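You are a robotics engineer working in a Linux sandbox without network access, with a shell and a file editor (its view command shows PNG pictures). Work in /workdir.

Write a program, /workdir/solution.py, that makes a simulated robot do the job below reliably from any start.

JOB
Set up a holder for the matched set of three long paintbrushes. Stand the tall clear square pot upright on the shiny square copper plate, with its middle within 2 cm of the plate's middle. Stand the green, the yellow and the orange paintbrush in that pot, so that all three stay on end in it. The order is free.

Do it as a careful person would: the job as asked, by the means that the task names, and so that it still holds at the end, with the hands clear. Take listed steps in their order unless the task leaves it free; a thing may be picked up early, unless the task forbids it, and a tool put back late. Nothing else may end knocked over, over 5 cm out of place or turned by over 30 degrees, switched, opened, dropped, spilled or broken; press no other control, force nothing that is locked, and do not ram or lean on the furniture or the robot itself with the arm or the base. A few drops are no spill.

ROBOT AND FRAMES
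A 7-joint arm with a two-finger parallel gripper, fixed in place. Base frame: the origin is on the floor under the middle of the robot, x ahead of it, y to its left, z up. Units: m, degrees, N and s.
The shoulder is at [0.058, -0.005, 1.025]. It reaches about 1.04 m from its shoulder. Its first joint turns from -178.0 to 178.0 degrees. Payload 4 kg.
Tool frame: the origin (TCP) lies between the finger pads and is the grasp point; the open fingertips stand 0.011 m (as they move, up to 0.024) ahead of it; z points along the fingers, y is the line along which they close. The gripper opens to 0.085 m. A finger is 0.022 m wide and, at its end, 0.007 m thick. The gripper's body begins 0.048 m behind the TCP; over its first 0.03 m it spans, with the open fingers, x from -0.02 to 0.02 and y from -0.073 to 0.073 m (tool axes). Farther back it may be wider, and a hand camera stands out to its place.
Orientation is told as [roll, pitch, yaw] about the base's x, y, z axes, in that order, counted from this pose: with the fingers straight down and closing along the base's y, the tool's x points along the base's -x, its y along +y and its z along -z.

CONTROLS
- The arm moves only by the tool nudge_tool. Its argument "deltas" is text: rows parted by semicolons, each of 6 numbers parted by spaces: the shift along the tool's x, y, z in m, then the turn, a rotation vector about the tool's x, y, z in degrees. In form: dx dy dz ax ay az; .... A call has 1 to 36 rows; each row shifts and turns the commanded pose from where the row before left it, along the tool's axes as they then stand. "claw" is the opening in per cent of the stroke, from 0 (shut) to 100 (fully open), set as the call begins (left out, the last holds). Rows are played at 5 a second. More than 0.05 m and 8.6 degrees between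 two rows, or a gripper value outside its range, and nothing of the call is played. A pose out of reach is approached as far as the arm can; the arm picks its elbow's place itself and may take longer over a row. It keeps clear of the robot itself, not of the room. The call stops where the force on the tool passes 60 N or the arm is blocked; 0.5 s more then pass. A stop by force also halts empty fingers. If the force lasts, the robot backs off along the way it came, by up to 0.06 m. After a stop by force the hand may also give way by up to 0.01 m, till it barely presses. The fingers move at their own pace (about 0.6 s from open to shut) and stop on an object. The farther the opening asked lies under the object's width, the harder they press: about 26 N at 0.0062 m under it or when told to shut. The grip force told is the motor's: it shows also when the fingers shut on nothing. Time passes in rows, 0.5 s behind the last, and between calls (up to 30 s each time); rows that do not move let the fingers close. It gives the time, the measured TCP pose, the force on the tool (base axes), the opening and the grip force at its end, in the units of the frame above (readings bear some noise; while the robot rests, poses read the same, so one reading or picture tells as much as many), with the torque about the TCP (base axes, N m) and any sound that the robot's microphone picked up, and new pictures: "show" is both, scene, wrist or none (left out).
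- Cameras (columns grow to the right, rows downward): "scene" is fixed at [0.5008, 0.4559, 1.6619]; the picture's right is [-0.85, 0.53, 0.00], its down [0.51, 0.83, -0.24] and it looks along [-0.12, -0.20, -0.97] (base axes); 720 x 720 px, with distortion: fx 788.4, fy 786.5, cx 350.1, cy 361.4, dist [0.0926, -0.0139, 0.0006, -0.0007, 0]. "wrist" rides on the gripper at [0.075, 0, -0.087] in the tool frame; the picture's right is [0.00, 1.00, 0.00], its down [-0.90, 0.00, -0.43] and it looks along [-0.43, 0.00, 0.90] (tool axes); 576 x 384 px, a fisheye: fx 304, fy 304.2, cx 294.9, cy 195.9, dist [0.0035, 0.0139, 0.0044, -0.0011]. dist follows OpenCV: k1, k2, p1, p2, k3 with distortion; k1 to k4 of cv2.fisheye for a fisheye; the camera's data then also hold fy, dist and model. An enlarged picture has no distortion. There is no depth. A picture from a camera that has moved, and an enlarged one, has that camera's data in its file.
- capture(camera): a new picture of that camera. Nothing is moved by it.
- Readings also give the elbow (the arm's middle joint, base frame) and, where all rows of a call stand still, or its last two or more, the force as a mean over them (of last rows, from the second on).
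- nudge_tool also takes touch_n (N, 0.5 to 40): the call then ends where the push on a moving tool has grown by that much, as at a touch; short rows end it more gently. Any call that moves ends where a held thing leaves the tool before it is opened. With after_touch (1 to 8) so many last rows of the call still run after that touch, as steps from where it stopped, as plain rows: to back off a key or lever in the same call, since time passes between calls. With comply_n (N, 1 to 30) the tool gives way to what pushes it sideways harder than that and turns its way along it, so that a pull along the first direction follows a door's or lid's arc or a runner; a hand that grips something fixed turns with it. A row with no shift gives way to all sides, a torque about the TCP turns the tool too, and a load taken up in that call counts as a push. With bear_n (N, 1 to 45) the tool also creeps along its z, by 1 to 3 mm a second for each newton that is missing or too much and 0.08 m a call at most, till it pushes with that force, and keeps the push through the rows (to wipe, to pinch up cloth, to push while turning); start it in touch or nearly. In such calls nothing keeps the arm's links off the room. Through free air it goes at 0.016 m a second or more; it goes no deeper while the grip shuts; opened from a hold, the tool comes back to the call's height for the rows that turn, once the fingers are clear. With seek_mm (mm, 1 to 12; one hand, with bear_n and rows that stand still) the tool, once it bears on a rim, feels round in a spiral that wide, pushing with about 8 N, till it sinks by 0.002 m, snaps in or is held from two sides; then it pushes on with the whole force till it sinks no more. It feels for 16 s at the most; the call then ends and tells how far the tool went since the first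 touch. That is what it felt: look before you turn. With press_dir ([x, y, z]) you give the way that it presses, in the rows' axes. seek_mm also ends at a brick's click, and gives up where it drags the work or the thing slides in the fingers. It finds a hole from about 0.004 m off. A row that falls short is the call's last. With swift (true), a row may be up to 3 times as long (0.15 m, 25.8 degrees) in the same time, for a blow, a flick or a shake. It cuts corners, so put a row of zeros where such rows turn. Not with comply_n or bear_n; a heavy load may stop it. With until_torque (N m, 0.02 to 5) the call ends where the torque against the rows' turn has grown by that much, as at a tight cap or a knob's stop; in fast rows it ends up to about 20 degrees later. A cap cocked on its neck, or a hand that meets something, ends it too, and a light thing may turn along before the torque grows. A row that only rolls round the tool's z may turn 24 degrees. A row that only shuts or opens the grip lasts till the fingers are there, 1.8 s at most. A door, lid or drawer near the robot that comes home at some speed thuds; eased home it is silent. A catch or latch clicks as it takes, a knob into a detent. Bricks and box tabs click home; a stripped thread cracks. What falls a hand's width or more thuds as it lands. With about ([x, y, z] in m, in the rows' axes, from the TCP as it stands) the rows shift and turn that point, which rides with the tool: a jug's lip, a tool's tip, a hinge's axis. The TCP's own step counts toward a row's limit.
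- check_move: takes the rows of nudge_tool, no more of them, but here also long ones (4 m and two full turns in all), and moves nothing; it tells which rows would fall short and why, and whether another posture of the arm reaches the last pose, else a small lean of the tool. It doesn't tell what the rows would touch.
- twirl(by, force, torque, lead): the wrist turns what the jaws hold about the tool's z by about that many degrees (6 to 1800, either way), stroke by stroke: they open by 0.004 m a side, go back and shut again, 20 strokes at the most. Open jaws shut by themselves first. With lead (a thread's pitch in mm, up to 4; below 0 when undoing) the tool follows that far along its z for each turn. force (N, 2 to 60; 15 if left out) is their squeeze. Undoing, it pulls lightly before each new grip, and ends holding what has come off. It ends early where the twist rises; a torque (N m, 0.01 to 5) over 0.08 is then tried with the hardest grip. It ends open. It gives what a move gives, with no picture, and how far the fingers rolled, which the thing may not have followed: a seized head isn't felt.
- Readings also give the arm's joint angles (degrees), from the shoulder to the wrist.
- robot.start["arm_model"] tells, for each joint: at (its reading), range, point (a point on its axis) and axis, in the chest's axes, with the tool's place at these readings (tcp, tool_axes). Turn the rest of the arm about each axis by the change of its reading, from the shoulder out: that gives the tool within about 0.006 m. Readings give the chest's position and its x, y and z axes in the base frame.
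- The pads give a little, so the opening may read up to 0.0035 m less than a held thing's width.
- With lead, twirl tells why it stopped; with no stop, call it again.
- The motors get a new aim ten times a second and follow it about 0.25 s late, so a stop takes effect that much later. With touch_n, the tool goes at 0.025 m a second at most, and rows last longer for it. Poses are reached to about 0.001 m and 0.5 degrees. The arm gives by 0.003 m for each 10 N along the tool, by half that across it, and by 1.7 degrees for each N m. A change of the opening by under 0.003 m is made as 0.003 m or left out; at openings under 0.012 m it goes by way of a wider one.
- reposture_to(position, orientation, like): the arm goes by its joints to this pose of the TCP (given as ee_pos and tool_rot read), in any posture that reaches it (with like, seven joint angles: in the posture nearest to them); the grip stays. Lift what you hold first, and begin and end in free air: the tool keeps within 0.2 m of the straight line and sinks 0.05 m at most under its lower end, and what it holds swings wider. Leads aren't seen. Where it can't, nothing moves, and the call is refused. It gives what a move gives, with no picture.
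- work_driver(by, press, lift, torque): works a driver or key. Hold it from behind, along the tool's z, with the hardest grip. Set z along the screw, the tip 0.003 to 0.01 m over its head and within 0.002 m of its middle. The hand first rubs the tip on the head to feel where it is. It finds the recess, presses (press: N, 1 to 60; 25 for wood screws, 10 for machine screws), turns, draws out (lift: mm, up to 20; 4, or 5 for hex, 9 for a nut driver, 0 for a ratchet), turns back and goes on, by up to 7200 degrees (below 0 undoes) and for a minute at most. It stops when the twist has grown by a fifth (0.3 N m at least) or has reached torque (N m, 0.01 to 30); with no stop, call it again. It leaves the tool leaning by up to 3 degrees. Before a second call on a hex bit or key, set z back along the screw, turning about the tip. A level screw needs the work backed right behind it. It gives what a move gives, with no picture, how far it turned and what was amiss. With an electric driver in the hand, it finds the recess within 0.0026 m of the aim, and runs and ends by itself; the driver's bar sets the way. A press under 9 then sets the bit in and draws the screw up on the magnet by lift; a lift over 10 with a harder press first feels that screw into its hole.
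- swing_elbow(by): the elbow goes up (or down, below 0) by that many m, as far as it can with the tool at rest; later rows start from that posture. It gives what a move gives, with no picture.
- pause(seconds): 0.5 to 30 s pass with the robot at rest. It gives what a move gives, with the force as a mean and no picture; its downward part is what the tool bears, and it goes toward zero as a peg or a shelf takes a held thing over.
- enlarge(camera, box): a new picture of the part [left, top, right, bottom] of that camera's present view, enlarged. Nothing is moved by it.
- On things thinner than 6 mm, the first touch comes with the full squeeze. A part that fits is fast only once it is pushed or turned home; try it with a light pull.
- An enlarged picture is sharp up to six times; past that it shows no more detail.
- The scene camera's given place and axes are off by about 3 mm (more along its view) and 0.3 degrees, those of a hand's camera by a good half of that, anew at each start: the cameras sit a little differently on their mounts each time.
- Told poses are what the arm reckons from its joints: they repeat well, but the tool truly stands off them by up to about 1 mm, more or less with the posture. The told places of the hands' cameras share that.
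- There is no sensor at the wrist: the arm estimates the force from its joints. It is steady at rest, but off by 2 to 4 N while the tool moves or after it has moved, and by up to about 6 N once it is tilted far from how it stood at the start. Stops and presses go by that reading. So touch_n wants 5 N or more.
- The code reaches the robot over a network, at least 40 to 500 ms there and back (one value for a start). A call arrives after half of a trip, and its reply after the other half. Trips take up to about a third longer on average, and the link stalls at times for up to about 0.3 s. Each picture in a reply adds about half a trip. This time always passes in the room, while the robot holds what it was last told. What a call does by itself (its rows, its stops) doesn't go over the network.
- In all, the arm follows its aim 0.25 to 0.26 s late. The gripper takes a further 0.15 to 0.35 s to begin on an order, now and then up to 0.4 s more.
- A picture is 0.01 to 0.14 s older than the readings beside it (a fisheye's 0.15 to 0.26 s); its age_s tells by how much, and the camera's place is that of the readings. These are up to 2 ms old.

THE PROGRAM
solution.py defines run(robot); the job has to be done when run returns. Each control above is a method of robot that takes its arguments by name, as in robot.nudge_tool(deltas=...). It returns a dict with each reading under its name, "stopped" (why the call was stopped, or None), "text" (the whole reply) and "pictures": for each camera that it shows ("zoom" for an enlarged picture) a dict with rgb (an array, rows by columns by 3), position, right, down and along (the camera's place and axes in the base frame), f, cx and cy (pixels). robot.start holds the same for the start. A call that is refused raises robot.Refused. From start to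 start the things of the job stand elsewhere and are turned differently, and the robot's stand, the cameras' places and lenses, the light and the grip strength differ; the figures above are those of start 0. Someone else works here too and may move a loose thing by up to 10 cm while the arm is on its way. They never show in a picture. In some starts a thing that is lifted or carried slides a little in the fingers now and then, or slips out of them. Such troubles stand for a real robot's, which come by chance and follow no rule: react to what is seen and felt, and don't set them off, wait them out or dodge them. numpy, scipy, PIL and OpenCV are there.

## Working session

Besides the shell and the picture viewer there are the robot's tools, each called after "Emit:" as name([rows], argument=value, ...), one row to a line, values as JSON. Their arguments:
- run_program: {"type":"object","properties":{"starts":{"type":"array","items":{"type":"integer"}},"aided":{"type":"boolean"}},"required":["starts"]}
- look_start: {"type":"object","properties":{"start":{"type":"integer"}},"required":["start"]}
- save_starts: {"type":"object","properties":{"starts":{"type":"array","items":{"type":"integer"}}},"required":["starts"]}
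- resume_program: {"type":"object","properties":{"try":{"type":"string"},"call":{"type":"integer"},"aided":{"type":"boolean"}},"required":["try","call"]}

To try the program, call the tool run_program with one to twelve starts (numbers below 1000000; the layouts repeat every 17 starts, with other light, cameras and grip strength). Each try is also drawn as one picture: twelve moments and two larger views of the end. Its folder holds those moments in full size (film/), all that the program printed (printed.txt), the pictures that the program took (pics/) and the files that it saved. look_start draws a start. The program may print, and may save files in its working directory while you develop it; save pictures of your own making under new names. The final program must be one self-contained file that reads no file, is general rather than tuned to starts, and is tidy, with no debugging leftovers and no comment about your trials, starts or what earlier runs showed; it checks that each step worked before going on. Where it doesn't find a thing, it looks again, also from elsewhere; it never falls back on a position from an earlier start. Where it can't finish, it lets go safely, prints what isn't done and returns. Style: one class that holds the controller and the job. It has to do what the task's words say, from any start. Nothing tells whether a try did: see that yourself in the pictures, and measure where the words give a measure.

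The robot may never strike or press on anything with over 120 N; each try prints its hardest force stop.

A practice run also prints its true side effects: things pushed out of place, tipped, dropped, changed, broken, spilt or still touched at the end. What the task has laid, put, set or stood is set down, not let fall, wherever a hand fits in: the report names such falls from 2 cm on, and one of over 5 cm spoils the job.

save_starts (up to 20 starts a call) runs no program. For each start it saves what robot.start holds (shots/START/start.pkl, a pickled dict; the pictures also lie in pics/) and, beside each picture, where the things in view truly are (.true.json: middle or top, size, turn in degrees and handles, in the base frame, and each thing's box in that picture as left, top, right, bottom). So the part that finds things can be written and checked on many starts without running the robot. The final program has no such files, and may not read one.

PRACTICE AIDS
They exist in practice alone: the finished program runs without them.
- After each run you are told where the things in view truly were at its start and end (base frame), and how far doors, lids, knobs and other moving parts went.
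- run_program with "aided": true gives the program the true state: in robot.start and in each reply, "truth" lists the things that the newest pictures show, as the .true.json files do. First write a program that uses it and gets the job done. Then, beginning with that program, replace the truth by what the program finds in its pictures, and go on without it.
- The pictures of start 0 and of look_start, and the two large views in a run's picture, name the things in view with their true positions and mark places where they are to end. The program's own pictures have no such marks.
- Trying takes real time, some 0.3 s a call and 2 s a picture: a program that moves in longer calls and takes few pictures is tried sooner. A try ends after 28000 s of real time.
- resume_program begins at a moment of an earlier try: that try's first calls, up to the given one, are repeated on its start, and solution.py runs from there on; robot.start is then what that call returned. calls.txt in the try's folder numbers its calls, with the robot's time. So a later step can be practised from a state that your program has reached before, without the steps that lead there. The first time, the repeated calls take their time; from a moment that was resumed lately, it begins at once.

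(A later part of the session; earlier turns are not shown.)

```bash
cd /workdir && sed -n 1,450p job.py
```

```text
"""Stands the clear pot on the copper plate and the three paintbrushes, bristles up, in the pot.

Every round begins with a fresh look at the table and does the next thing that is still open, so a
thing that was moved or has slipped is simply found and taken again. Things are found by fitting
their known shapes to the pictures. Units are metres and degrees. A pose is (position, rotation
matrix) of the tool; a thing on the table is (x, y, yaw) of its middle.
"""
import itertools

import cv2
import numpy as np
from scipy.spatial.transform import Rotation

UP = np.array([0.0, 0.0, 1.0])
TABLE = 0.72
POT_W, POT_H, POT_FLOOR = 0.066, 0.118, 0.004
PLATE_W, PLATE_H = 0.070, 0.002
BRUSH_L, BRUSH_R, HANDLE_END, FERRULE_END = 0.19, 0.005, 0.1445, 0.167
BRUSH_PROFILE = ([0, 0.01, 0.04, 0.08, 0.11, 0.14, 0.176, 0.19],
                 [0.0022, 0.0028, 0.0035, 0.0043, 0.0048, 0.0044, 0.0045, 0.002])
HUES = {'green': (85, 105, 155, 175), 'yellow': (31, 38, 58, 70), 'orange': (-10, 4, 27, 33)}

FULL_OPENING, BRUSH_OPENING = 0.085, 0.019
FINGERTIP = 0.0238      # how far the shut fingers reach past the tool's origin
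CARRY_LIFT = 0.018      # clears flat things, yet keeps a slip harmless
TRAVEL_Z = 1.02         # the empty hand crosses the table at this height
ON_PLATE = 0.012        # the pot is set again if it is farther than this from the plate's middle
CELL = 0.0025           # grid of the top views
ROUNDS, PATIENCE = 30, 10  # rounds in all, and setbacks in a row, before giving up


def heading(yaw):
    yaw = np.radians(yaw)
    return np.stack([np.cos(yaw), np.sin(yaw), np.zeros_like(yaw)], -1)


def azimuth(v):
    return np.degrees(np.arctan2(v[..., 1], v[..., 0]))


def wrap(angle, period=360):
    return (angle + period / 2) % period - period / 2


def unit(v):
    return v / np.linalg.norm(v, axis=-1, keepdims=True)


def ramp(x, zero, one):
    return np.clip((x - zero) / (one - zero), 0, 1)


def grid(*axes):
    return np.stack(np.meshgrid(*axes, indexing='ij'), -1).reshape(-1, len(axes))


def apart(a, b):
    """Distance as seen from above."""
    return np.linalg.norm(a[..., :2] - b[..., :2], axis=-1)


def above(thing, height=0.0):
    """The point at that height over the table, at a thing's place."""
    return np.concatenate([thing[..., :2], np.zeros_like(thing[..., :1]) + TABLE + height], -1)


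def shifted(pose, shift):
    return pose[0] + shift, pose[1]


def about_vertical(yaw):
    return Rotation.from_euler('z', yaw, degrees=True).as_matrix()


def attitude(yaw, tilt=0, roll=0):
    """Tool axes with the fingers down and x along yaw; tilt raises the fingers toward yaw."""
    return Rotation.from_euler('ZYX', [yaw, -tilt, roll], degrees=True).as_matrix() * [1, -1, -1]


def angles(R):
    """The inverse of attitude."""
    return Rotation.from_matrix(R * [1, -1, -1]).as_euler('ZYX', degrees=True) * [1, -1, 1]


def require(condition, setback):
    if not condition:
        raise RuntimeError(setback)


class BrushHolderJob:
    def __init__(self, robot):
        self.robot = robot
        start, model = robot.start, robot.start['arm_model']
        chest, origin = np.array(start['chest axes']).T, np.array(start['chest position'])
        self.joint_zero, self.joint_range = np.array(model['at']), np.array(model['range'], float)
        self.joint_points = np.array(model['point']) @ chest.T + origin
        self.joint_axes = unit(np.array(model['axis']) @ chest.T)
        self.zero_pose = (chest @ np.array(model['tcp']) + origin,
                          Rotation.from_matrix(chest @ np.array(model['tool_axes']).T).as_matrix())
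        self.shoulder = self.joint_points[1]
        self.read(start)

        scene = start['pictures']['scene']
        eye, along = np.array(scene['position']), np.array(scene['along'])
        self.work_bearing = self.bearing(eye + along * (TABLE - eye[2]) / along[2])
        self.ticks = np.arange(-1, 1, CELL)
        self.cells = grid(self.ticks, self.ticks, [TABLE]).reshape(len(self.ticks), -1, 3)
        self.random = np.random.default_rng(0)

        self.scene_shift = np.zeros(3)  # corrects the scene camera's told place
        self.views = []                 # this round's pictures of the whole table
        self.room = self.margin = None  # maps: distance to the nearest thing, and to the table's edge
        self.pot = self.plate = None
        self.bare_tint = 0.0            # how blue the pot's floor looks on the bare table
        self.just_set = False
        self.brought = set()            # colours of the brushes that have been held over the pot
        self.standing = {}              # colour: (foot, axis) of the brushes in the pot
        self.tried = []                 # (colour, place, grasp) of the brush grasps that came to nothing
        self.rest_height = None         # the tool's height at which what it holds rests on the table
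        self.way_back = []              # poses that bring what it holds low and level again
        self.undone = ['the pot is not on the plate', 'the brushes are not in the pot']

    # ------------------------------------------------------------------ the arm

    def read(self, reply):
        R = Rotation.from_euler('xyz', reply['tool_rot'], degrees=True).as_matrix() * [-1, 1, -1]
        self.pose = np.array(reply['ee_pos']), R
        self.joints, self.width = np.array(reply['joint angles']), reply['gripper_width']
        return reply['stopped'] if 'stopped' in reply else None

    def bearing(self, point):
        return azimuth(point[..., :2] - self.shoulder[:2])

    def forward(self, joints):
        """Tool positions and rotations, and the joints' points and axes, for rows of joint angles."""
        R, shift, points, axes = np.tile(np.eye(3), (len(joints), 1, 1)), 0, [], []
        for angle, point, axis in zip((joints - self.joint_zero).T, self.joint_points, self.joint_axes):
            points.append(R @ point + shift)
            axes.append(R @ axis)
            R = R @ Rotation.from_rotvec(angle[:, None] * axis, degrees=True).as_matrix()
            shift = points[-1] - R @ point
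        return R @ self.zero_pose[0] + shift, R @ self.zero_pose[1], np.stack(points, 1), np.stack(axes, 1)

    def posture(self, pose):
        """Elbow-up joint angles for a pose, or None if there are none."""
        bearing = self.bearing(pose[0])
        twist = wrap(angles(pose[1])[0] - bearing)
        low, high = (self.joint_range + [6, -6]).T
        low[1], high[1], low[3] = -10, 85, 12
        q = np.array([[bearing + side, 45, 1.4 * side, 75, 0, 55, roll]
                      for side in (0, -35, 35) for roll in (twist, twist - 360 * np.sign(twist))])
        for _ in range(40):
            q = np.clip(q, low, high)
            p, R, points, axes = self.forward(q)
            error = np.hstack([pose[0] - p, 0.3 * Rotation.from_matrix(pose[1] @ R.transpose(0, 2, 1)).as_rotvec()])
            J = np.concatenate([np.cross(axes, p[:, None] - points), 0.3 * axes], 2)
            for _ in range(2):  # the second pass leaves out joints that push against their limits
                step = np.degrees(J @ np.linalg.solve(J.transpose(0, 2, 1) @ J + 2e-4 * np.eye(6), error[..., None]))[..., 0]
                J = J * (((q > low) | (step > 0)) & ((q < high) | (step < 0)))[..., None]
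            q = q + step / np.maximum(1, np.abs(step).max(1, keepdims=True) / 20)
        q = np.clip(q, low, high)[np.linalg.norm(error, axis=1) < 5e-4]
        return min(q, key=lambda a: abs(a[2]) + 0.3 * abs(a[4]) + 0.1 * abs(a[6] - 60), default=None)

    def in_reach(self, *poses):
        return all(self.posture(pose) is not None for pose in poses)

    @staticmethod
    def subdivide(path, step, turn):
        poses = [path[0]]
        for p, R in path[1:]:
            p0, R0 = poses[-1]
            spin = Rotation.from_matrix(R0.T @ R).as_rotvec(degrees=True)
            n = int(np.ceil(max(np.linalg.norm(p - p0) / step, np.linalg.norm(spin) / turn, 1)))
            poses += [(p0 + (p - p0) * t, R0 @ Rotation.from_rotvec(spin * t, degrees=True).as_matrix())
                      for t in np.arange(1, n + 1) / n]
        return poses

    def rows(self, path, step, turn):
        poses = self.subdivide([self.pose, *path], step, turn)
        deltas = [np.r_[R0.T @ (p - p0), Rotation.from_matrix(R0.T @ R).as_rotvec(degrees=True)]
                  for (p0, R0), (p, R) in zip(poses, poses[1:])]
        return [' '.join(f'{value:.6f}' for value in row) for row in deltas]

    def can_follow(self, path):
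        rows = self.rows(path, 0.2, 40)[:36]
        return 'would fall short' not in self.robot.check_move(deltas='; '.join(rows))

    def play(self, rows, **options):
        for i in range(0, len(rows), 36):
            stop = self.read(self.robot.nudge_tool(deltas='; '.join(rows[i:i + 36]), **options))
            if stop:
                return stop
        return None

    def move(self, path, step=0.025):
        """Moves through free air and checks that the tool arrived."""
        stop = self.play(self.rows([*path, path[-1]], step, 7))
        require(not stop, stop)
        require(np.linalg.norm(self.pose[0] - path[-1][0]) < 0.01, 'the arm fell short of its goal')

    def feel(self, path, step=0.005):
        """Moves slowly, ending at a touch; tells how far the tool is from the goal."""
        self.play(self.rows(path, step, 3), touch_n=7)
        return np.linalg.norm(self.pose[0] - path[-1][0])

    def grip(self, opening):
        self.play(['0 0 0 0 0 0'] * 2, claw=float(np.clip(100 * opening / FULL_OPENING, 0, 100)))

    def turn_to(self, pose):
        """The change of yaw that leads to a pose without winding the last joint to its stop."""
        twist = wrap(angles(self.pose[1])[0] - self.bearing(self.pose[0]))
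        if abs(self.joints[6]) > 90:
            twist = self.joints[6] + wrap(twist - self.joints[6])
        bearing = self.bearing(pose[0])
        return wrap(angles(pose[1])[0] - bearing) - twist + wrap(bearing - self.bearing(self.pose[0]))

    @staticmethod
    def sweep(start, goal, pivot, turn=None):
        """Poses that turn from start to goal while the point pivot (tool axes) goes straight."""
        first, last = angles(start[1]), angles(goal[1])
        change = last - first
        change[0] = wrap(change[0]) if turn is None else turn + wrap(change[0] - turn)
        n = int(np.ceil(max(abs(change[0]) / 25, abs(change[1]) / 15, 1)))
        a, b = start[0] + start[1] @ pivot, goal[0] + goal[1] @ pivot
        turned = [(t, attitude(*(first + change * t))) for t in np.arange(1, n + 1) / n]
        return [(a + (b - a) * t - R @ pivot, R) for t, R in turned]

    def aloft(self, pose, height=TRAVEL_Z):
        """The pose raised to that height, and drawn in if the arm is too short for it."""
        p, R = np.r_[pose[0][:2], max(height, pose[0][2])], pose[1]
        for _ in range(30):
            if np.linalg.norm(p - 0.31 * R[:, 2] - self.shoulder) > 0.70:
                p = p - 0.01 * heading(self.bearing(p))
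        return p, R

    def travel(self, goal):
        """Takes the empty hand to a pose by way of the travel height, in a tidy posture."""
        if self.pose[0][2] < TRAVEL_Z - 0.01:
            back = shifted(self.pose, -0.04 * self.pose[1][:, 2])
            self.play(self.rows([back, self.aloft(back)], 0.025, 7))
            require(self.pose[0][2] > TRAVEL_Z - 0.05, 'the hand could not be raised')
        over = self.aloft(goal)
        joints = self.posture(over)
        try:
            require(joints is not None, 'no posture')
            orientation = Rotation.from_matrix(over[1] * [-1, 1, -1]).as_euler('xyz', degrees=True)
            self.read(self.robot.reposture_to(position=over[0].tolist(), orientation=orientation.tolist(),
                                              like=joints.tolist()))
        except (RuntimeError, self.robot.Refused):
            self.move(self.sweep(self.pose, over, np.zeros(3), self.turn_to(over)), 0.04)
        self.move([over, goal], 0.03)

    def park(self):
        """Takes the hand to the side, out of the scene camera's sight of the things."""
        self.travel((0.42 * heading(-10) + UP * TRAVEL_Z, attitude(40)))

    def clearance(self, path, opening, held=None):
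        """How near the hand, and a held brush (foot and axis in tool axes), come to the pot and its brushes."""
        h = opening / 2
        boxes = np.array([  # from and to in x, |y| and z: fingers, links, body, wrist and cameras
            [-0.011, 0.011, h, h + 0.007, -0.014, 0.024], [-0.011, 0.011, h, h + 0.013, -0.014, 0.019],
            [-0.014, 0.014, h, min(h + 0.04, 0.073), -0.036, -0.012], [-0.02, 0.02, h, 0.073, -0.096, -0.034],
            [-0.02, 0.02, 0, 0.045, -0.1, -0.048], [-0.039, 0.039, 0, 0.039, -0.32, -0.099],
            [-0.055, 0, 0, 0.025, -0.124, -0.084], [0.066, 0.101, 0, 0.015, -0.118, -0.082],
            [0, 0.082, 0, 0.048, -0.175, -0.112]])
        walls = grid(*[np.linspace(-POT_W / 2, POT_W / 2, 7)] * 2, np.linspace(0, POT_H + PLATE_H, 10))
        walls = walls[np.abs(walls[:, :2]).max(1) > 0.49 * POT_W]
        points = np.vstack([above(self.pot) + walls @ about_vertical(-self.pot[2])]
                           + [foot + axis * np.linspace(0, BRUSH_L, 32)[:, None] for foot, axis in self.standing.values()])
        radius = np.where(np.arange(len(points)) < len(walls), 0, 0.004)
        least = 1.0
        for p, R in self.subdivide(path, 0.012, 8):
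            local = (points - p) @ R
            folded = np.c_[local[:, 0], np.abs(local[:, 1]), local[:, 2]][:, None]
            outside = np.maximum(np.maximum(boxes[:, 0::2] - folded, folded - boxes[:, 1::2]), 0)
            distance = np.linalg.norm(outside, axis=2).min(1)
            if held is not None:
                along = np.clip((local - held[0]) @ held[1], 0, BRUSH_L)[:, None]
                distance = np.minimum(distance, np.linalg.norm(local - held[0] - along * held[1], axis=1) - 0.004)
            least = min(least, (distance - radius).min())
        return least

    # ------------------------------------------------------------------ the pictures

    def look(self, camera):
        picture = self.robot.capture(camera=camera)['pictures'][camera]
        return self.prepare(picture, self.scene_shift if camera == 'scene' else 0)

    @staticmethod
    def prepare(picture, shift):
        """A picture's camera data together with the colour layers that the fits use."""
        rgb = cv2.GaussianBlur(picture['rgb'].astype(np.float32) / 255, (0, 0), 0.6)
        red, _, blue = cv2.split(rgb)
        hue, saturation, value = cv2.split(cv2.cvtColor(rgb, cv2.COLOR_RGB2HSV))
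        hue, chroma, light, glare = wrap(hue), saturation * value, np.log(rgb.mean(2) + 0.03), ramp(value, 0.8, 0.9)

        def band(a, b, c, d):
            return ramp(hue, a, b) * ramp(hue, d, c)

        return {**picture, 'position': np.array(picture['position']) + shift,
                **{colour: band(*hues) * chroma for colour, hues in HUES.items()},
                'bristle': band(5, 15, 40, 50) * chroma,
                'copper': np.maximum(band(-20, -5, 36, 44) * ramp(chroma, 0.04, 0.12), 0.6 * glare),
                'warm': red - 0.9 * blue + 0.25 * glare,
                'cool': (blue - red) / (blue + red + 0.05),
                'light': light,
                'milky': light + np.log(np.maximum(blue - 0.3 * red, 0) + 0.05)}

    @staticmethod
    def project(view, points):
        axes = np.float32([view['right'], view['down'], view['along']])
        x, y, z = np.moveaxis(np.float32(points - view['position']) @ axes.T, -1, 0)
        k = np.float32(view['dist'])
        if view['model'] == 'fisheye':
            r = np.hypot(x, y) + 1e-9
            angle = np.arctan2(r, z)
            scale = angle / r * np.polyval([k[3], k[2], k[1], k[0], 1], angle * angle)
        else:
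            z = np.maximum(z, 1e-3)
            scale = np.polyval([k[4], k[1], k[0], 1], np.minimum((x * x + y * y) / (z * z), 1.5)) / z
        return np.float32(np.stack([x * scale * view['f'] + view['cx'], y * scale * view['fy'] + view['cy']], -1))

    def sample(self, view, layer, points):
        """A layer's values where the points show; NaN outside the picture."""
        pixels = self.project(view, points).reshape(len(points), -1, 2)
        return cv2.remap(view[layer], pixels, None, cv2.INTER_LINEAR, borderValue=np.nan).reshape(points.shape[:-1])

    def top_view(self, view, layer, height=0.0):
        return np.nan_to_num(self.sample(view, layer, self.cells + UP * height), nan=-9)

    def on_map(self, chart, points):
        i = np.clip(np.rint((points[..., :2] - self.ticks[0]) / CELL).astype(int), 0, len(self.ticks) - 1)
        return chart[i[..., 0], i[..., 1]]

    def map_table(self, view, things):
        """Maps the bare table, learning its colour from around the given things."""
        cool, light = (cv2.medianBlur(self.top_view(view, layer), 3) for layer in ('cool', 'light'))
        near = np.any([apart(self.cells, thing) < 0.07 for thing in things], 0) & (light > -9)
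        require(near.any(), 'the table is not seen')
        bare = np.uint8((cv2.medianBlur(cool, 5) > np.median(cool[near]) - 0.11) & (light < np.median(light[near]) + 0.5))
        _, labels, stats, _ = cv2.connectedComponentsWithStats(cv2.morphologyEx(bare, cv2.MORPH_OPEN, np.ones((9, 9))))
        require(len(stats) > 1, 'the table is not seen')
        outline = cv2.convexHull(cv2.findNonZero(np.uint8(labels == 1 + stats[1:, cv2.CC_STAT_AREA].argmax())))
        table = cv2.fillConvexPoly(np.zeros_like(bare), outline, 1)
        self.margin = cv2.distanceTransform(table, cv2.DIST_L2, 3) * CELL
        self.room = cv2.distanceTransform(bare | np.uint8(self.margin < 0.01), cv2.DIST_L2, 3) * CELL

    def fit(self, score, seeds, spread):
        """Refines the best few seeds of score(rows, blur); gives the best row and its score."""
        if not len(seeds):
            return None, 0.0
        rough = np.concatenate([score(seeds[i:i + 2000], 2.0) for i in range(0, len(seeds), 2000)])
        best = []
        for _ in range(4):
            best.append(seeds[rough.argmax()])
            rough[(np.abs(seeds - best[-1]) < 3 * np.array(spread)).all(1)] = -9
        best = np.array(best)
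        for size in np.geomspace(1, 0.04, 16):
            trials = best[:, None] + np.vstack([np.zeros(len(spread)), self.random.normal(0, spread, (47, len(spread))) * size])
            values = score(trials.reshape(-1, len(spread)), 1 + size).reshape(len(best), -1)
            best = trials[np.arange(len(best)), values.argmax(1)]
        return best[values.max(1).argmax()], float(values.max())

    def box_edges(self, view, boxes, width, low, high, blur):
        """For upright square boxes (x, y, yaw and, if lifted, by how much): points on the top, bottom and upright
        edges, a step across each edge away from the box, and the length with which each edge shows in the outline."""
        half, middle = width / 2, above(boxes, (low + high) / 2 + boxes[:, 3:].sum(1, keepdims=True))[:, None]
        out = heading(boxes[:, 2:3] + 90 * np.arange(4))
        side, rise = np.roll(out, -1, 1), np.zeros_like(out) + UP * (high - low) / 2
        facing = (out * (view['position'] - middle)).sum(2) > half
        centres = np.concatenate([out * half + rise, out * half - rise, (out + side) * (half - 0.0012)], 1)
        spans = np.concatenate([side * half, side * half, rise], 1)
        in_outline = np.concatenate([~facing, facing, facing != np.roll(facing, -1, 1)], 1)
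        rays = middle + centres - view['position']
        across = np.cross(spans, unit(rays))
        lengths = np.linalg.norm(across, axis=2) + 1e-9
        gap = blur * np.maximum(0.001, 1.3 * np.linalg.norm(rays, axis=2) / view['f'])
        across *= (np.where((across * centres).sum(2) < 0, -gap, gap) / lengths)[..., None]
        points = (middle + centres)[:, :, None] + spans[:, :, None] * np.linspace(-0.8, 0.8, 8)[:, None]
        return points, across[:, :, None], in_outline * lengths

    def contrast(self, view, layer, points, across, scale):
        inner, outer = self.sample(view, layer, points - across), self.sample(view, layer, points + across)
        return np.nan_to_num(np.tanh((inner - outer) / scale)).mean(2)

    def pot_score(self, view, pots, blur):
        """The pot is milkier than what lies around it, and its rim is a light line."""
        points, across, lengths = self.box_edges(view, pots, POT_W, 0, POT_H, blur)
        outline = (self.contrast(view, 'milky', points, across, 0.6) * lengths).sum(1) / lengths.sum(1)
        half_wall = unit(across[:, :4]) * 0.0015
        inner, rim, outer = (self.sample(view, 'light', points[:, :4] - half_wall + k * (across[:, :4] + half_wall))
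                             for k in (-1, 0, 1))
        return 0.75 * outline + 0.25 * np.nan_to_num(np.tanh((rim - np.maximum(inner, outer)) / 0.1)).mean((1, 2))

    def plate_score(self, view, plates, blur):
        """The plate is copper-coloured, or glares, right up to all its four edges."""
        points, across, _ = self.box_edges(view, plates, PLATE_W, PLATE_H / 2, PLATE_H, blur)
        edges = self.contrast(view, 'warm', points[:, :4], across[:, :4], 0.12)
        inside = 0.75 * points[:, :4] + 0.25 * above(plates, PLATE_H)[:, None, None]
        copper = np.nan_to_num(self.sample(view, 'copper', inside)).mean((1, 2))
        return 0.5 * edges.mean(1) + 0.2 * edges.min(1) + 0.3 * copper

    def brush_score(self, view, colour, feet, axes, blur, least_shown=0.8, start=-0.009):
        """A brush is a tapered line of its colour, then a colourless ferrule, then tan bristles.
        It is judged from start on, counted from its foot."""
        s = np.arange(start, 0.2, 0.003)
        handle, hair = (s > 0) & (s < HANDLE_END), (s > FERRULE_END) & (s < BRUSH_L)
        ferrule, radius = (s > HANDLE_END) & (s < FERRULE_END), np.interp(s, *BRUSH_PROFILE)
        line = feet[:, None] + axes[:, None] * s[:, None]
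        rays = line - view['position']
        gap = blur * np.maximum(np.linalg.norm(rays, axis=2) / view['f'], 0.001) + (blur - 1) * 0.002
        offsets = np.stack([0 * gap + 0.55 * radius, gap + radius], 2)
        sideways = unit(np.cross(axes, rays[:, 0]))[:, None, None]
        points = line[:, :, None] + sideways * np.concatenate([offsets, -offsets], 2)[..., None]

        def ridge(layer, part):
            values = self.sample(view, layer, points)
            shown = np.isfinite(values[:, part]).all(2).sum(1)
            values = np.nan_to_num(values)
            inner, outer = values[..., 0::2].mean(2), values[..., 1::2].max(2)
            strength = np.maximum(0.8 * inner[:, part].sum(1) / np.maximum(shown, 1), 0.075)
            return np.clip((inner - outer) / strength[:, None], -1, 1) / np.maximum(shown, least_shown * part.sum())[:, None]

        paint, tan = ridge(colour, handle), ridge('bristle', hair)
        shaft = paint[:, handle].sum(1) - np.abs(paint[:, ferrule | (s < 0)]).sum(1)
        head = tan[:, hair].sum(1) - np.maximum(tan[:, ferrule | (s > BRUSH_L)], 0).sum(1)
        return shaft * (0.5 + 0.5 * np.maximum(head, 0))

    def worth_searching(self, view):
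        """The cells that are in the arm's reach and that a view shows from steeply enough."""
        eye = view['position']
        return (apart(self.cells, self.shoulder) < 0.95) & (apart(self.cells, eye) < 1.3 * (eye[2] - TABLE))

    def box_seeds(self, view, mask, near, reach):
        """Places and turns for a square: around near, or else wherever the mask has a fitting patch."""
        if near is None:
            depth = cv2.distanceTransform(np.uint8(mask()), cv2.DIST_L2, 3) * CELL
            places = self.cells[::2, ::2, :2][((depth > 0.016) & (depth < 0.055) & self.worth_searching(view))[::2, ::2]]
        else:
            places = near[:2] + grid(*[np.arange(-reach, reach + 0.001, 0.004)] * 2)
        return np.c_[np.repeat(places, 9, 0), np.tile(np.arange(0, 90, 10), len(places))]

    def find_plate(self, view, near=None, reach=0.02):
        seeds = self.box_seeds(view, lambda: self.top_view(view, 'copper', PLATE_H) > 0.3, near, reach)
        return self.fit(lambda rows, blur: self.plate_score(view, rows, blur), seeds, [0.003, 0.003, 5])

    def find_pot(self, view, near=None, reach=0.02):
        def lighter_than_the_table():
            light = self.top_view(view, 'light', POT_H / 2)
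            ground = cv2.morphologyEx(cv2.blur(light, (5, 5)), cv2.MORPH_OPEN, np.ones((55, 55)))
```

```bash
cd /workdir && sed -n 451,920p job.py; cat devtail.py
```

```text
            return cv2.medianBlur(light, 5) > np.maximum(ground, -2.3) + 0.3

        seeds = self.box_seeds(view, lighter_than_the_table, near, reach)
        return self.fit(lambda rows, blur: self.pot_score(view, rows, blur), seeds, [0.003, 0.003, 5])

    def find_pot_height(self, view):
        """How high the pot between the fingers hangs over the table."""
        seeds = np.r_[self.pose[0][:2], angles(self.pose[1])[0], 0] + grid(
            *[[-0.004, 0, 0.004]] * 2, [0], np.arange(-0.002, 0.03, 0.003))
        pot, score = self.fit(lambda rows, blur: self.pot_score(view, rows, blur), seeds, [0.002, 0.002, 1, 0.002])
        require(score > 0.3, 'the pot is not seen between the fingers')
        return pot[3]

    def tint(self, view, place):
        return np.median(self.sample(view, 'cool', above(place) + grid(*[np.linspace(-0.02, 0.02, 9)] * 2, [0])))

    @staticmethod
    def lying_line(brush):
        """Foot and axis of a brush that lies on the table; its yaw points to the bristles."""
        axis = heading(brush[..., 2])
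        return above(brush, BRUSH_R) - axis * BRUSH_L / 2, axis

    def find_lying(self, view, colour, near=None, reach=0.02):
        if near is None:
            paint = np.maximum(self.top_view(view, colour, BRUSH_R), 0)
            thin = np.minimum(cv2.morphologyEx(paint, cv2.MORPH_TOPHAT, np.ones((7, 7))), 0.2)
            places = self.cells[(thin > 0.06) & self.worth_searching(view)]
            yaws, steps = np.arange(0.0, 180, 2), np.linspace(-0.06, 0.06, 17)[:, None]
            cover = np.stack([self.on_map(thin, places[:, None] + heading(yaw) * steps).mean(1) for yaw in yaws], 1)
            handles = np.c_[places[:, :2], yaws[cover.argmax(1)]][cover.max(1) > 0.05]
            seeds = np.vstack([handles, handles + [0, 0, 180]])
            seeds[:, :2] += heading(seeds[:, 2])[:, :2] * (BRUSH_L - HANDLE_END) / 2
        else:
            seeds = near + grid(*[np.arange(-reach, reach + 0.001, 0.003)] * 2, np.arange(-6, 7, 3))

        def score(rows, blur):
            feet, axes = self.lying_line(rows)
            along = np.clip(((above(self.pot) - feet) * axes).sum(1), 0, BRUSH_L)[:, None]
            outside_pot = apart(feet + axes * along, self.pot) > POT_W / 2 - 0.003
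            return self.brush_score(view, colour, feet, axes, blur, 0.8 if near is None else 0.5) * outside_pot

        return self.fit(score, seeds, [0.003, 0.003, 2])

    def find_standing(self, view, colour):
        """Foot and axis of that brush, as it leans across the pot, and its score. The pot's wall tints what is
        behind it, so only the upper half counts."""
        sides = heading(self.pot[2] + np.array([0, 90]))

        def line(rows):  # rows: where the brush meets the pot's floor, and where its mouth
            feet = above(self.pot, PLATE_H + POT_FLOOR) + np.clip(rows[:, :2], -0.028, 0.028) @ sides
            return feet, unit(above(self.pot, PLATE_H + POT_H) + np.clip(rows[:, 2:], -0.026, 0.026) @ sides - feet)

        def score(rows, blur):
            feet, axes = line(rows)
            return self.brush_score(view, colour, feet, axes, blur, start=0.09) * ramp(axes[:, 2], 1.1, 0.93)

        seeds = grid(*[np.linspace(-0.026, 0.026, 7)] * 2, *[np.linspace(-0.026, 0.026, 13)] * 2)
        best, value = self.fit(score, seeds[np.abs(seeds[:, 2:]).max(1) > 0.02], [0.005, 0.005, 0.003, 0.003])
        return tuple(part[0] for part in line(best[None])), value

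    def find_ends(self, view, colour, held):
        """Where the bristles of a held brush begin and where its handle is last seen, along the line (foot and axis
        in tool axes) in which it was gripped. A slide moves the first; a swing in the fingers shortens the handle."""
        p, R = self.pose
        s, across = np.arange(-0.02, BRUSH_L, 0.001), np.arange(-9, 10)[:, None] * [0, 0.001, 0]
        points = p + (held[0] + held[1] * s[:, None, None] + across) @ R.T
        tan, paint = (np.nan_to_num(self.sample(view, layer, points)) for layer in ('bristle', colour))
        rise = np.convolve(ramp(tan[:, 7:12].mean(1), 0.05, 0.12), [1, 1, 1, 1, 0, -1, -1, -1, -1], 'same')
        shown = ramp(paint[:, 5:14].max(1) - paint[:, [0, -1]].min(1), 0.03, 0.1)
        return np.array([s[np.argmax(rise * (np.abs(s - FERRULE_END + 0.006) < 0.012))],
                         s[np.argmin(np.cumsum(shown - 0.5)[s < HANDLE_END])]])

    def locate(self, find, sure, least):
        """Finds a thing in this round's pictures, adding pictures from the wrist while in doubt."""
        best = None, 0.0
        for i, aside in enumerate((None, 0, -30, 22)):
            if i == len(self.views):
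                place = self.shoulder + 0.54 * heading(self.work_bearing + aside)
                yaw = self.approach_yaw(place)
                self.travel((above(place, TRAVEL_Z - TABLE) - 0.17 * heading(yaw), attitude(yaw, 50)))
                self.grip(FULL_OPENING)
                self.views.append(self.look('wrist'))
            best = max(best, find(self.views[i]), key=lambda found: found[1])
            if best[1] > sure:
                break
        return best[0] if best[1] > least else None

    # ------------------------------------------------------------------ the pot

    def note_pot(self, pot, turn=0):
        """Takes note of the pot's place; the brushes in it have gone along."""
        R = about_vertical(turn)
        self.standing = {colour: (above(pot) + R @ (foot - above(self.pot)), R @ axis)
                         for colour, (foot, axis) in self.standing.items()}
        self.pot = pot

    def survey(self):
        """Finds the pot and the plate anew."""
        self.park()
        scene = self.look('scene')
        self.views = [scene]
        if self.just_set:  # the hand knows where it left the pot better than the scene camera does
            seen, score = self.find_pot(scene, self.pot)
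            if score > 0.4 and apart(seen, self.pot) < 0.02:
                self.scene_shift = self.scene_shift + above(self.pot) - above(seen)
                scene['position'] = scene['position'] + above(self.pot) - above(seen)
            self.just_set = False

        def seek_pot(view):  # less evidence will do where the pot is known to have stood
            unmoved, score = self.find_pot(view, self.pot) if self.pot is not None else (None, 0.0)
            if score > 0.6:
                return unmoved, score
            return max((unmoved, score + 0.1), self.find_pot(view), key=lambda found: found[1])

        pot = self.locate(seek_pot, 0.58, 0.48)
        require(pot is not None, 'the pot is not found standing')
        self.note_pot(pot)

        def seek_plate(view):
            bare = self.find_plate(view)
            if self.plate is None or apart(self.plate, pot) > 0.06:
                return bare
            covered, score = self.find_plate(view, self.plate, 0.06)  # the pot dims the plate and hides its edges
            score += 0.45 if self.tint(view, covered) < self.bare_tint - 0.055 else 0.3
            return max(bare, (covered, score), key=lambda found: found[1])

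        plate = self.locate(seek_plate, 0.89, 0.74)
        require(plate is not None, 'the plate is not found')
        self.plate = plate
        if apart(pot, plate) > 0.08:
            self.bare_tint = self.tint(scene, pot)

    def approach_yaw(self, place):
        """The direction from which the arm reaches over a place most easily with a level hand."""
        return self.bearing(place) + np.interp(apart(place, self.shoulder), [0.36, 0.5, 0.65], [88, 74, 60])

    def pot_grasp(self, yaw, tilt):
        """The poses in which the hand waits before the pot, holds it, and holds it on the plate."""
        yaw = yaw + wrap(self.pot[2] - yaw, 90)
        grasp = above(self.pot, POT_H - 0.025), attitude(yaw, tilt)
        final_yaw = yaw + wrap(self.approach_yaw(self.plate) - yaw, 90)
        return shifted(grasp, -0.09 * grasp[1][:, 2]), grasp, (above(self.plate, PLATE_H + POT_H - 0.025), attitude(final_yaw, tilt))

    def choose_pot_grasp(self):
        bearing = self.bearing(self.pot)
        options = itertools.product(self.pot[2] + 90 * np.arange(4), (0, 12, 24, 36, 60, 75))
        for yaw, tilt in sorted(options, key=lambda option: abs(wrap(option[0] - bearing)) / 4 + option[1]):
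            poses = self.pot_grasp(yaw, tilt)
            if self.clearance(poses[:2], FULL_OPENING) > 0.002 and self.in_reach(*poses):
                return yaw, tilt
        raise RuntimeError('the pot is out of reach')

    def pot_detour(self, start, goal):
        """A point to carry the pot by, so that it stays over bare table."""
        def cost(via):
            points = np.vstack([np.linspace(start, via, 15), np.linspace(via, goal, 15)])
            points = points[(apart(points, start) > 0.06) & (apart(points, goal) > 0.08)]
            room = np.minimum(self.on_map(self.room, points), self.on_map(self.margin, points))
            return np.maximum(0.055 - room, 0).sum() + 0.5 * apart(via, (start + goal) / 2)

        sideways = heading(azimuth(goal - start) + 90)
        return min(((start + goal) / 2 + sideways * offset for offset in np.arange(-0.08, 0.081, 0.02)), key=cost)

    def carry_pot(self, grasp, goal):
        """Carries the pot just over the table. Near the plate it goes step by step and raises the hand if the pot is
        seen to sink in the fingers, lest it shove the plate."""
        table = self.find_pot_height(self.look('wrist'))
        lift = UP * CARRY_LIFT
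        self.move([shifted(grasp, lift)], 0.008)
        middle = self.pot_detour(grasp[0], goal[0]), goal[1]
        poses = self.subdivide([grasp, middle, shifted(goal, -UP * PLATE_H)], 0.02, 15)
        first = next(i for i, pose in enumerate(poses) if apart(pose[0], goal[0]) < 0.125)
        for leg in [poses[:first + 1]] + [[pose] for pose in poses[first + 1:]]:
            self.move([shifted(pose, lift) for pose in leg], 0.021)
            require(self.width > POT_W - 0.006, 'the pot slipped out of the fingers')
            height = self.find_pot_height(self.look('wrist')) - table
            if height < 0.6 * CARRY_LIFT:
                lift = lift + UP * (CARRY_LIFT - max(height, 0))
                require(lift[2] < CARRY_LIFT + 0.026, 'the pot is sliding out of the fingers')
                self.move([shifted(leg[-1], lift)], 0.008)

    def set_pot(self):
        self.map_table(self.views[0], [self.pot, self.plate, (self.pot + self.plate) / 2])
        self.grip(FULL_OPENING)
        self.travel(self.aloft((above(self.plate, 0.23), attitude(self.bearing(self.plate), 5)), 0))
        plate, score = self.find_plate(self.look('wrist'), self.plate)
        require(score > (0.72 if apart(self.pot, self.plate) > 0.14 else 0.3), 'the plate is not where it was seen')
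        self.plate = plate

        choice = self.choose_pot_grasp()
        self.travel(self.pot_grasp(*choice)[0])
        pot, score = self.find_pot(self.look('wrist'), self.pot)
        require(score > 0.4, 'the pot is not where it was seen')
        self.note_pot(pot)
        hover, grasp, goal = self.pot_grasp(*choice)
        self.move([hover])
        require(self.feel([grasp]) < 0.004, 'the fingers met something on their way to the pot')
        pot, score = self.find_pot(self.look('wrist'), self.pot, 0.012)
        require(score > 0.3 and apart(pot, self.pot) < 0.007, 'the pot is no longer between the fingers')
        self.rest_height = grasp[0][2]
        self.grip(POT_W - 0.01)
        require(abs(self.width - POT_W) < 0.006, 'the pot was not gripped by its sides')

        self.carry_pot(grasp, goal)
        self.feel([shifted(goal, -0.005 * UP)], 0.0015)
        self.release(FULL_OPENING)
        self.move([shifted(self.pose, -0.09 * goal[1][:, 2])], 0.02)

        view, expected = self.look('wrist'), np.r_[goal[0][:2], angles(goal[1])[0]]
        pot, score = self.find_pot(view, expected)
        require(score > 0.4, 'the pot does not stand where it was set down')
        self.note_pot(expected if apart(pot, expected) < 0.006 else pot, expected[2] - angles(grasp[1])[0])
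        self.just_set = True

    def release(self, opening):
        self.grip(opening)
        self.rest_height, self.way_back = None, []

    def let_go(self):
        """Sets down whatever the hand holds."""
        if self.rest_height is None:
            return
        if self.width > 0.003:
            if self.way_back:
                self.play(self.rows(self.way_back, 0.02, 7))
            self.feel([(np.r_[self.pose[0][:2], self.rest_height], self.pose[1])], 0.003)
        self.release(self.width + (0.02 if self.width > 0.03 else 0.01))

    # ------------------------------------------------------------------ the brushes

    def side_yaw(self):
        """The direction, square to the pot's sides, from which brushes are put in."""
        yaw = self.approach_yaw(self.pot)
        return yaw + wrap(self.pot[2] - yaw, 90)

    def inspection_pose(self):
        return above(self.pot, 0.195) - 0.11 * heading(self.side_yaw()), attitude(self.side_yaw(), 70)

    def inspect(self):
        """Sees which of the brushes that were brought to the pot stand in it."""
        self.grip(FULL_OPENING)
        view = self.look('wrist')
        found = {colour: self.find_standing(view, colour) for colour in HUES if colour in self.brought}
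        self.standing = {colour: line for colour, (line, score) in found.items() if score > 0.3}

    def find_brushes(self):
        """The places of the brushes that lie on the table; those in the pot are kept in self.standing."""
        seen = {colour: self.find_lying(self.views[0], colour) for colour in HUES}
        lying = {colour: place for colour, (place, score) in seen.items() if score > 0.66}
        if any(colour not in lying and colour not in self.standing for colour in self.brought):
            self.travel(self.inspection_pose())
            self.inspect()
        self.standing = {colour: line for colour, line in self.standing.items() if colour not in lying}
        for colour in HUES:
            if colour not in lying and colour not in self.standing:
                lying[colour] = self.locate(lambda view: self.find_lying(view, colour), 0.7, 0.58)
        return {colour: place for colour, place in lying.items() if place is not None}

    def brush_grasp(self, brush, length, tilt, turn):
        """The pose that pinches a lying brush that far from its foot, the fingertips just off the table."""
        foot, axis = self.lying_line(brush)
        R = attitude(brush[2] + turn, tilt)
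        depth = FINGERTIP - (BRUSH_R - 0.0008 - 0.011 * abs(R[2, 0])) / abs(R[2, 2])
        return foot + axis * length - R[:, 2] * depth, R

    def choose_brush_grasp(self, colour, brush):
        """(length, tilt, turn) and whether the brush can go into the pot from that grasp or must be shifted first."""
        def cost(option):
            (length, tilt, turn), direct = option
            p, R = self.brush_grasp(brush, length, tilt, turn)
            fingers = p + R[:, 2] * FINGERTIP + grid([-0.012, -0.004, 0.004, 0.012], [-0.023, -0.018, -0.013, 0.013, 0.018, 0.023], [0]) @ R.T
            blocked = np.mean(self.on_map(self.room, fingers) == 0)
            tries = sum(c == colour and apart(place, brush) < 0.005 and abs(grasp[0] - length) < 0.012 and grasp[2] == turn
                        for c, place, grasp in self.tried)
            preference = abs(length - 0.153) * 20 if direct else 1 + abs(length - 0.1) * 5
            return preference + abs(tilt + 2) / 40 + 12 * blocked + 0.7 * tries

        options = [(grasp, True) for grasp in itertools.product((0.153, 0.146, 0.139), (0, -10, -20), [0])]
        options += [(grasp, False) for grasp in itertools.product(np.arange(0.02, 0.161, 0.02), (0, -12, 12, -22, 22), (0, 180))]
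        for grasp, direct in sorted(options, key=cost):
            pose = self.brush_grasp(brush, *grasp)
            if self.clearance([shifted(pose, UP * 0.2), pose], BRUSH_OPENING) > 0.008 and self.in_reach(pose):
                self.tried.append((colour, brush, grasp))
                return grasp, direct
        raise RuntimeError(f'the {colour} brush is out of reach')

    def plan_insertion(self, held):
        """Poses before the pot, over its mouth and in it. The brush leans away from the hand, in a free lane."""
        forward, left = heading(self.side_yaw() + np.array([0, 90]))
        floor, mouth = above(self.pot, PLATE_H + POT_FLOOR), above(self.pot, PLATE_H + POT_H)
        in_hand = np.c_[held[1], [0, 1, 0], np.cross(held[1], [0, 1, 0])]
        best = -1, None
        for height, rim_ahead, lane in itertools.product((0.02, 0.085), (0.016, 0.009), (1, -1, 0, 0.4, -0.4)):
            foot = floor - 0.015 * forward + 0.014 * lane * left
            axis = unit(mouth + rim_ahead * forward + 0.019 * lane * left - foot)
            sideways = unit(np.cross(forward, axis))
            R = np.c_[axis, sideways, np.cross(axis, sideways)] @ in_hand.T
            entry = mouth + UP * height - 0.011 * forward + 0.008 * lane * left
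            path = [(point - R @ held[0], R) for point in (entry - 0.1 * forward, entry, foot)]
            room = min(self.clearance(path, 0.009, held), self.clearance(path[-1:], BRUSH_OPENING))
            if room > 0.004:
                return path
            best = max(best, (room, path), key=lambda option: option[0])
        return best[1]

    def staging_places(self, direct):
        """Places (x, y, yaw) for a brush near the pot, well inside the table and clear of things; the best first."""
        feet = self.cells[::8, ::8].reshape(-1, 3)
        feet = feet[(np.abs(apart(feet, self.shoulder) - 0.55) < 0.13) & (self.on_map(self.margin, feet) > 0)]
        yaws = self.approach_yaw(feet)
        strips = feet[:, None] + heading(yaws)[:, None] * np.linspace(0, BRUSH_L, 15)[:, None]
        middles = strips.mean(1)
        cost = (4 * np.maximum(0.16 - self.on_map(self.margin, middles), 0)
                + (4 if direct else 30) * np.maximum(0.03 - self.on_map(self.room, strips), 0).mean(1)
                + 10 * (apart(strips, self.pot).min(1) < 0.1)
                + apart(middles, above(self.pot) - 0.24 * heading(self.side_yaw())))
        ranked = np.c_[middles[:, :2], yaws][np.argsort(cost)]
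        return ranked[np.arange(int(np.sqrt(len(ranked) / 2))) ** 2]

    def plan_carry(self, grasp, held, direct):
        """Legs that take a brush just over the table to a staging place and turn it there.
        For a direct grasp they go on: they raise it on its foot and bring it before the pot."""
        middle = held[0] + held[1] * BRUSH_L / 2
        insertion = self.plan_insertion(held) if direct else []
        least_room = min(0.012, self.clearance([grasp], 0.009, held) - 0.003)
        for lift, place in itertools.product((CARRY_LIFT, 0.2), self.staging_places(direct)):
            start = self.aloft(shifted(grasp, UP * lift), 0) if lift > CARRY_LIFT else shifted(grasp, UP * lift)
            R = about_vertical(place[2] - azimuth(grasp[1] @ held[1])) @ grasp[1]
            level = above(place, BRUSH_R + CARRY_LIFT) - R @ middle, R
            over = shifted(level, UP * (lift - CARRY_LIFT))
            away = shifted(start, 0.4 * (over[0] + R @ middle - start[0] - start[1] @ middle))
            legs = [[start], [away, *self.sweep(away, over, middle, self.turn_to(over)), level]]
            if direct:
                before, raised = insertion[0], about_vertical(place[2] - self.side_yaw()) @ insertion[0][1]
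                upright = level[0] + R @ held[0] - raised @ held[0], raised
                low = np.r_[before[0][:2], upright[0][2]], before[1]
                legs += [self.sweep(level, upright, held[0]), [*self.sweep(upright, low, held[0]), before]]
            path = [grasp] + [pose for leg in legs for pose in leg]
            if self.clearance(path, 0.009, held) > least_room and self.can_follow(path + insertion[1:]):
                return legs
        raise RuntimeError('the arm finds no way to carry the brush from this grasp')

    def carry(self, path, colour, step=0.025):
        try:
            self.move(path, step)
        finally:
            require(self.width > 0.006, f'the {colour} brush slipped from its grip')

    def take_brush(self, colour, brush):
        choice, direct = self.choose_brush_grasp(colour, brush)
        self.grip(0.06)
        self.travel(self.aloft(shifted(self.brush_grasp(brush, *choice), UP * 0.07), 0))
        brush, score = self.find_lying(self.look('wrist'), colour, brush)
        require(score > 0.65, f'the {colour} brush is not where it was seen')
        grasp, (foot, axis) = self.brush_grasp(brush, *choice), self.lying_line(brush)
        held = (foot - grasp[0]) @ grasp[1], axis @ grasp[1]
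        legs = self.plan_carry(grasp, held, direct)

        self.grip(BRUSH_OPENING)
        self.move([shifted(grasp, UP * 0.045)])
        require(self.feel([shifted(grasp, UP * 0.004)]) < 0.003 and self.feel([grasp], 0.002) < 0.002,
                f'the fingers met something on their way to the {colour} brush')
        seen, score = self.find_lying(self.look('wrist'), colour, brush, 0.012)
        require(score > 0.25 and apart(seen, brush) < 0.007, f'the {colour} brush is no longer between the fingers')
        self.rest_height = grasp[0][2]
        self.grip(0)
        require(0.006 < self.width < 0.012, f'the {colour} brush was not gripped')
        ends = self.find_ends(self.look('wrist'), colour, held)

        self.carry(legs[0], colour, 0.01)
        self.carry(legs[1], colour)
        self.tried = [attempt for attempt in self.tried if attempt[0] != colour]
        if not direct:
            self.let_go()
            return
        for leg in legs[2:]:
            self.way_back = [self.pose] + self.way_back
            self.carry(leg, colour)
            self.way_back = leg[-2::-1] + self.way_back
        self.put_in(colour, held, ends)

    def put_in(self, colour, held, ends):
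        """Lowers the brush into the pot, provided that it still sits in the fingers much as when it was gripped."""
        scene = self.look('scene')
        require(self.find_pot(scene, self.pot, 0.11)[1] < max(0.55, self.find_pot(scene, self.pot, 0.004)[1] + 0.2),
                'the pot is not where it was seen')
        slide, shortening = self.find_ends(self.look('wrist'), colour, held) - ends
        require(abs(slide) < 0.0085 and shortening < 0.0085, f'the {colour} brush has shifted in the fingers')
        before, entry, inside = self.plan_insertion((held[0] + held[1] * slide, held[1]))
        self.brought.add(colour)
        self.way_back = [before] + self.way_back
        self.carry([entry], colour, 0.02)
        self.way_back = [entry] + self.way_back
        short = self.feel([shifted(inside, UP * 0.008)])
        if short < 0.003:
            self.feel([shifted(inside, -UP * 0.002)], 0.002)
        require(short < 0.02 or self.width < 0.003, f'the {colour} brush met something on its way into the pot')
        self.release(BRUSH_OPENING)
        self.move([shifted(self.pose, -0.05 * self.pose[1][:, 2])], 0.012)
        self.move([self.inspection_pose()])
        self.inspect()
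        require(colour in self.standing, f'the {colour} brush is not seen in the pot')

    # ------------------------------------------------------------------ the job

    def next_step(self):
        """Looks at the table and does the next open thing; False once nothing more can be done."""
        self.survey()
        if apart(self.pot, self.plate) > ON_PLATE:
            self.undone = ['the pot is not on the plate'] + [f'the {c} brush is not in the pot' for c in HUES if c not in self.standing]
            self.set_pot()
            return True
        lying = self.find_brushes()
        self.undone = [f'the {c} brush is not in the pot' + ('' if c in lying else ' and was not found')
                       for c in HUES if c not in self.standing]
        if not lying:
            return False
        self.map_table(self.views[0], list(lying.values()))
        attempts = [colour for colour, _, _ in self.tried]
        colour = min(lying, key=lambda c: apart(lying[c], self.pot) + 0.1 * attempts.count(c))
        self.take_brush(colour, lying[colour])
        return True

    def run(self):
        setbacks = 0
        for _ in range(ROUNDS):
            try:
                self.let_go()
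                if setbacks == PATIENCE or not self.next_step():
                    break
                setbacks = 0
            except (RuntimeError, self.robot.Refused) as setback:
                print(f'Setback: {setback}.')
                setbacks += 1
        try:
            self.let_go()
            self.park()
        except (RuntimeError, self.robot.Refused) as setback:
            self.undone.append(f'the hand is not clear ({setback})')
        print('Not done: ' + '; '.join(self.undone) + '.' if self.undone else
              'Done: the pot stands on the plate with the three brushes in it.')


def run(robot):
    BrushHolderJob(robot).run()


# ---------------- development wrapper
import time as _time, traceback as _tb
_LOG = open('log.txt', 'w')
def _log(*a): print(*a, file=_LOG, flush=True)
def _fmt(r):
    if isinstance(r, tuple): return '(' + ', '.join(_fmt(x) for x in r) + ')'
    if isinstance(r, np.ndarray): return np.array2string(r, precision=4, suppress_small=True)
    if isinstance(r, float): return '%.4f' % r
    return str(r)[:100]
def _wrap(name):
    f = getattr(BrushHolderJob, name)
    def g(self, *a, **k):
        t = _time.process_time()
        r = f(self, *a, **k)
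        _log('   ', name, [x for x in a if isinstance(x, (str, float))], '' if name.startswith('plan') else _fmt(r), '%.1fs' % (_time.process_time() - t))
        return r
    setattr(BrushHolderJob, name, g)
for _n in 'find_pot_height tint find_pot find_plate find_lying find_standing find_ends choose_brush_grasp choose_pot_grasp feel can_follow plan_carry'.split(): _wrap(_n)
_read = BrushHolderJob.read
def _read2(self, reply):
    r = _read(self, reply)
    _log('t', reply['time_s'], _fmt(self.pose[0]), angles(self.pose[1]).round(), 'w', self.width, 'q', self.joints.round().astype(int), 'F', reply.get('contact_force'), (r or '')[:70])
    return r
BrushHolderJob.read = _read2
_req = require
def require(c, s):
    if not c: _log('SETBACK', s)
    _req(c, s)
def _can_follow(self, path):
    rows = self.rows(path, 0.2, 40)[:36]
    r = self.robot.check_move(deltas='; '.join(rows))
    ok = 'would fall short' not in r
    if not ok:
        _log('CHECK', r['text'][:900].replace('\n', ' | '))
        poses = self.subdivide([self.pose, *path], 0.2, 40)[1:]
        if not getattr(self, '_dumped', 0):
            self._dumped = 1
            for i, (p, R) in enumerate(poses):
                q = self.posture((p, R))
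                _log('      row', i + 1, _fmt(p), angles(R).round(), None if q is None else q.round())
    return ok
BrushHolderJob.can_follow = _can_follow
```

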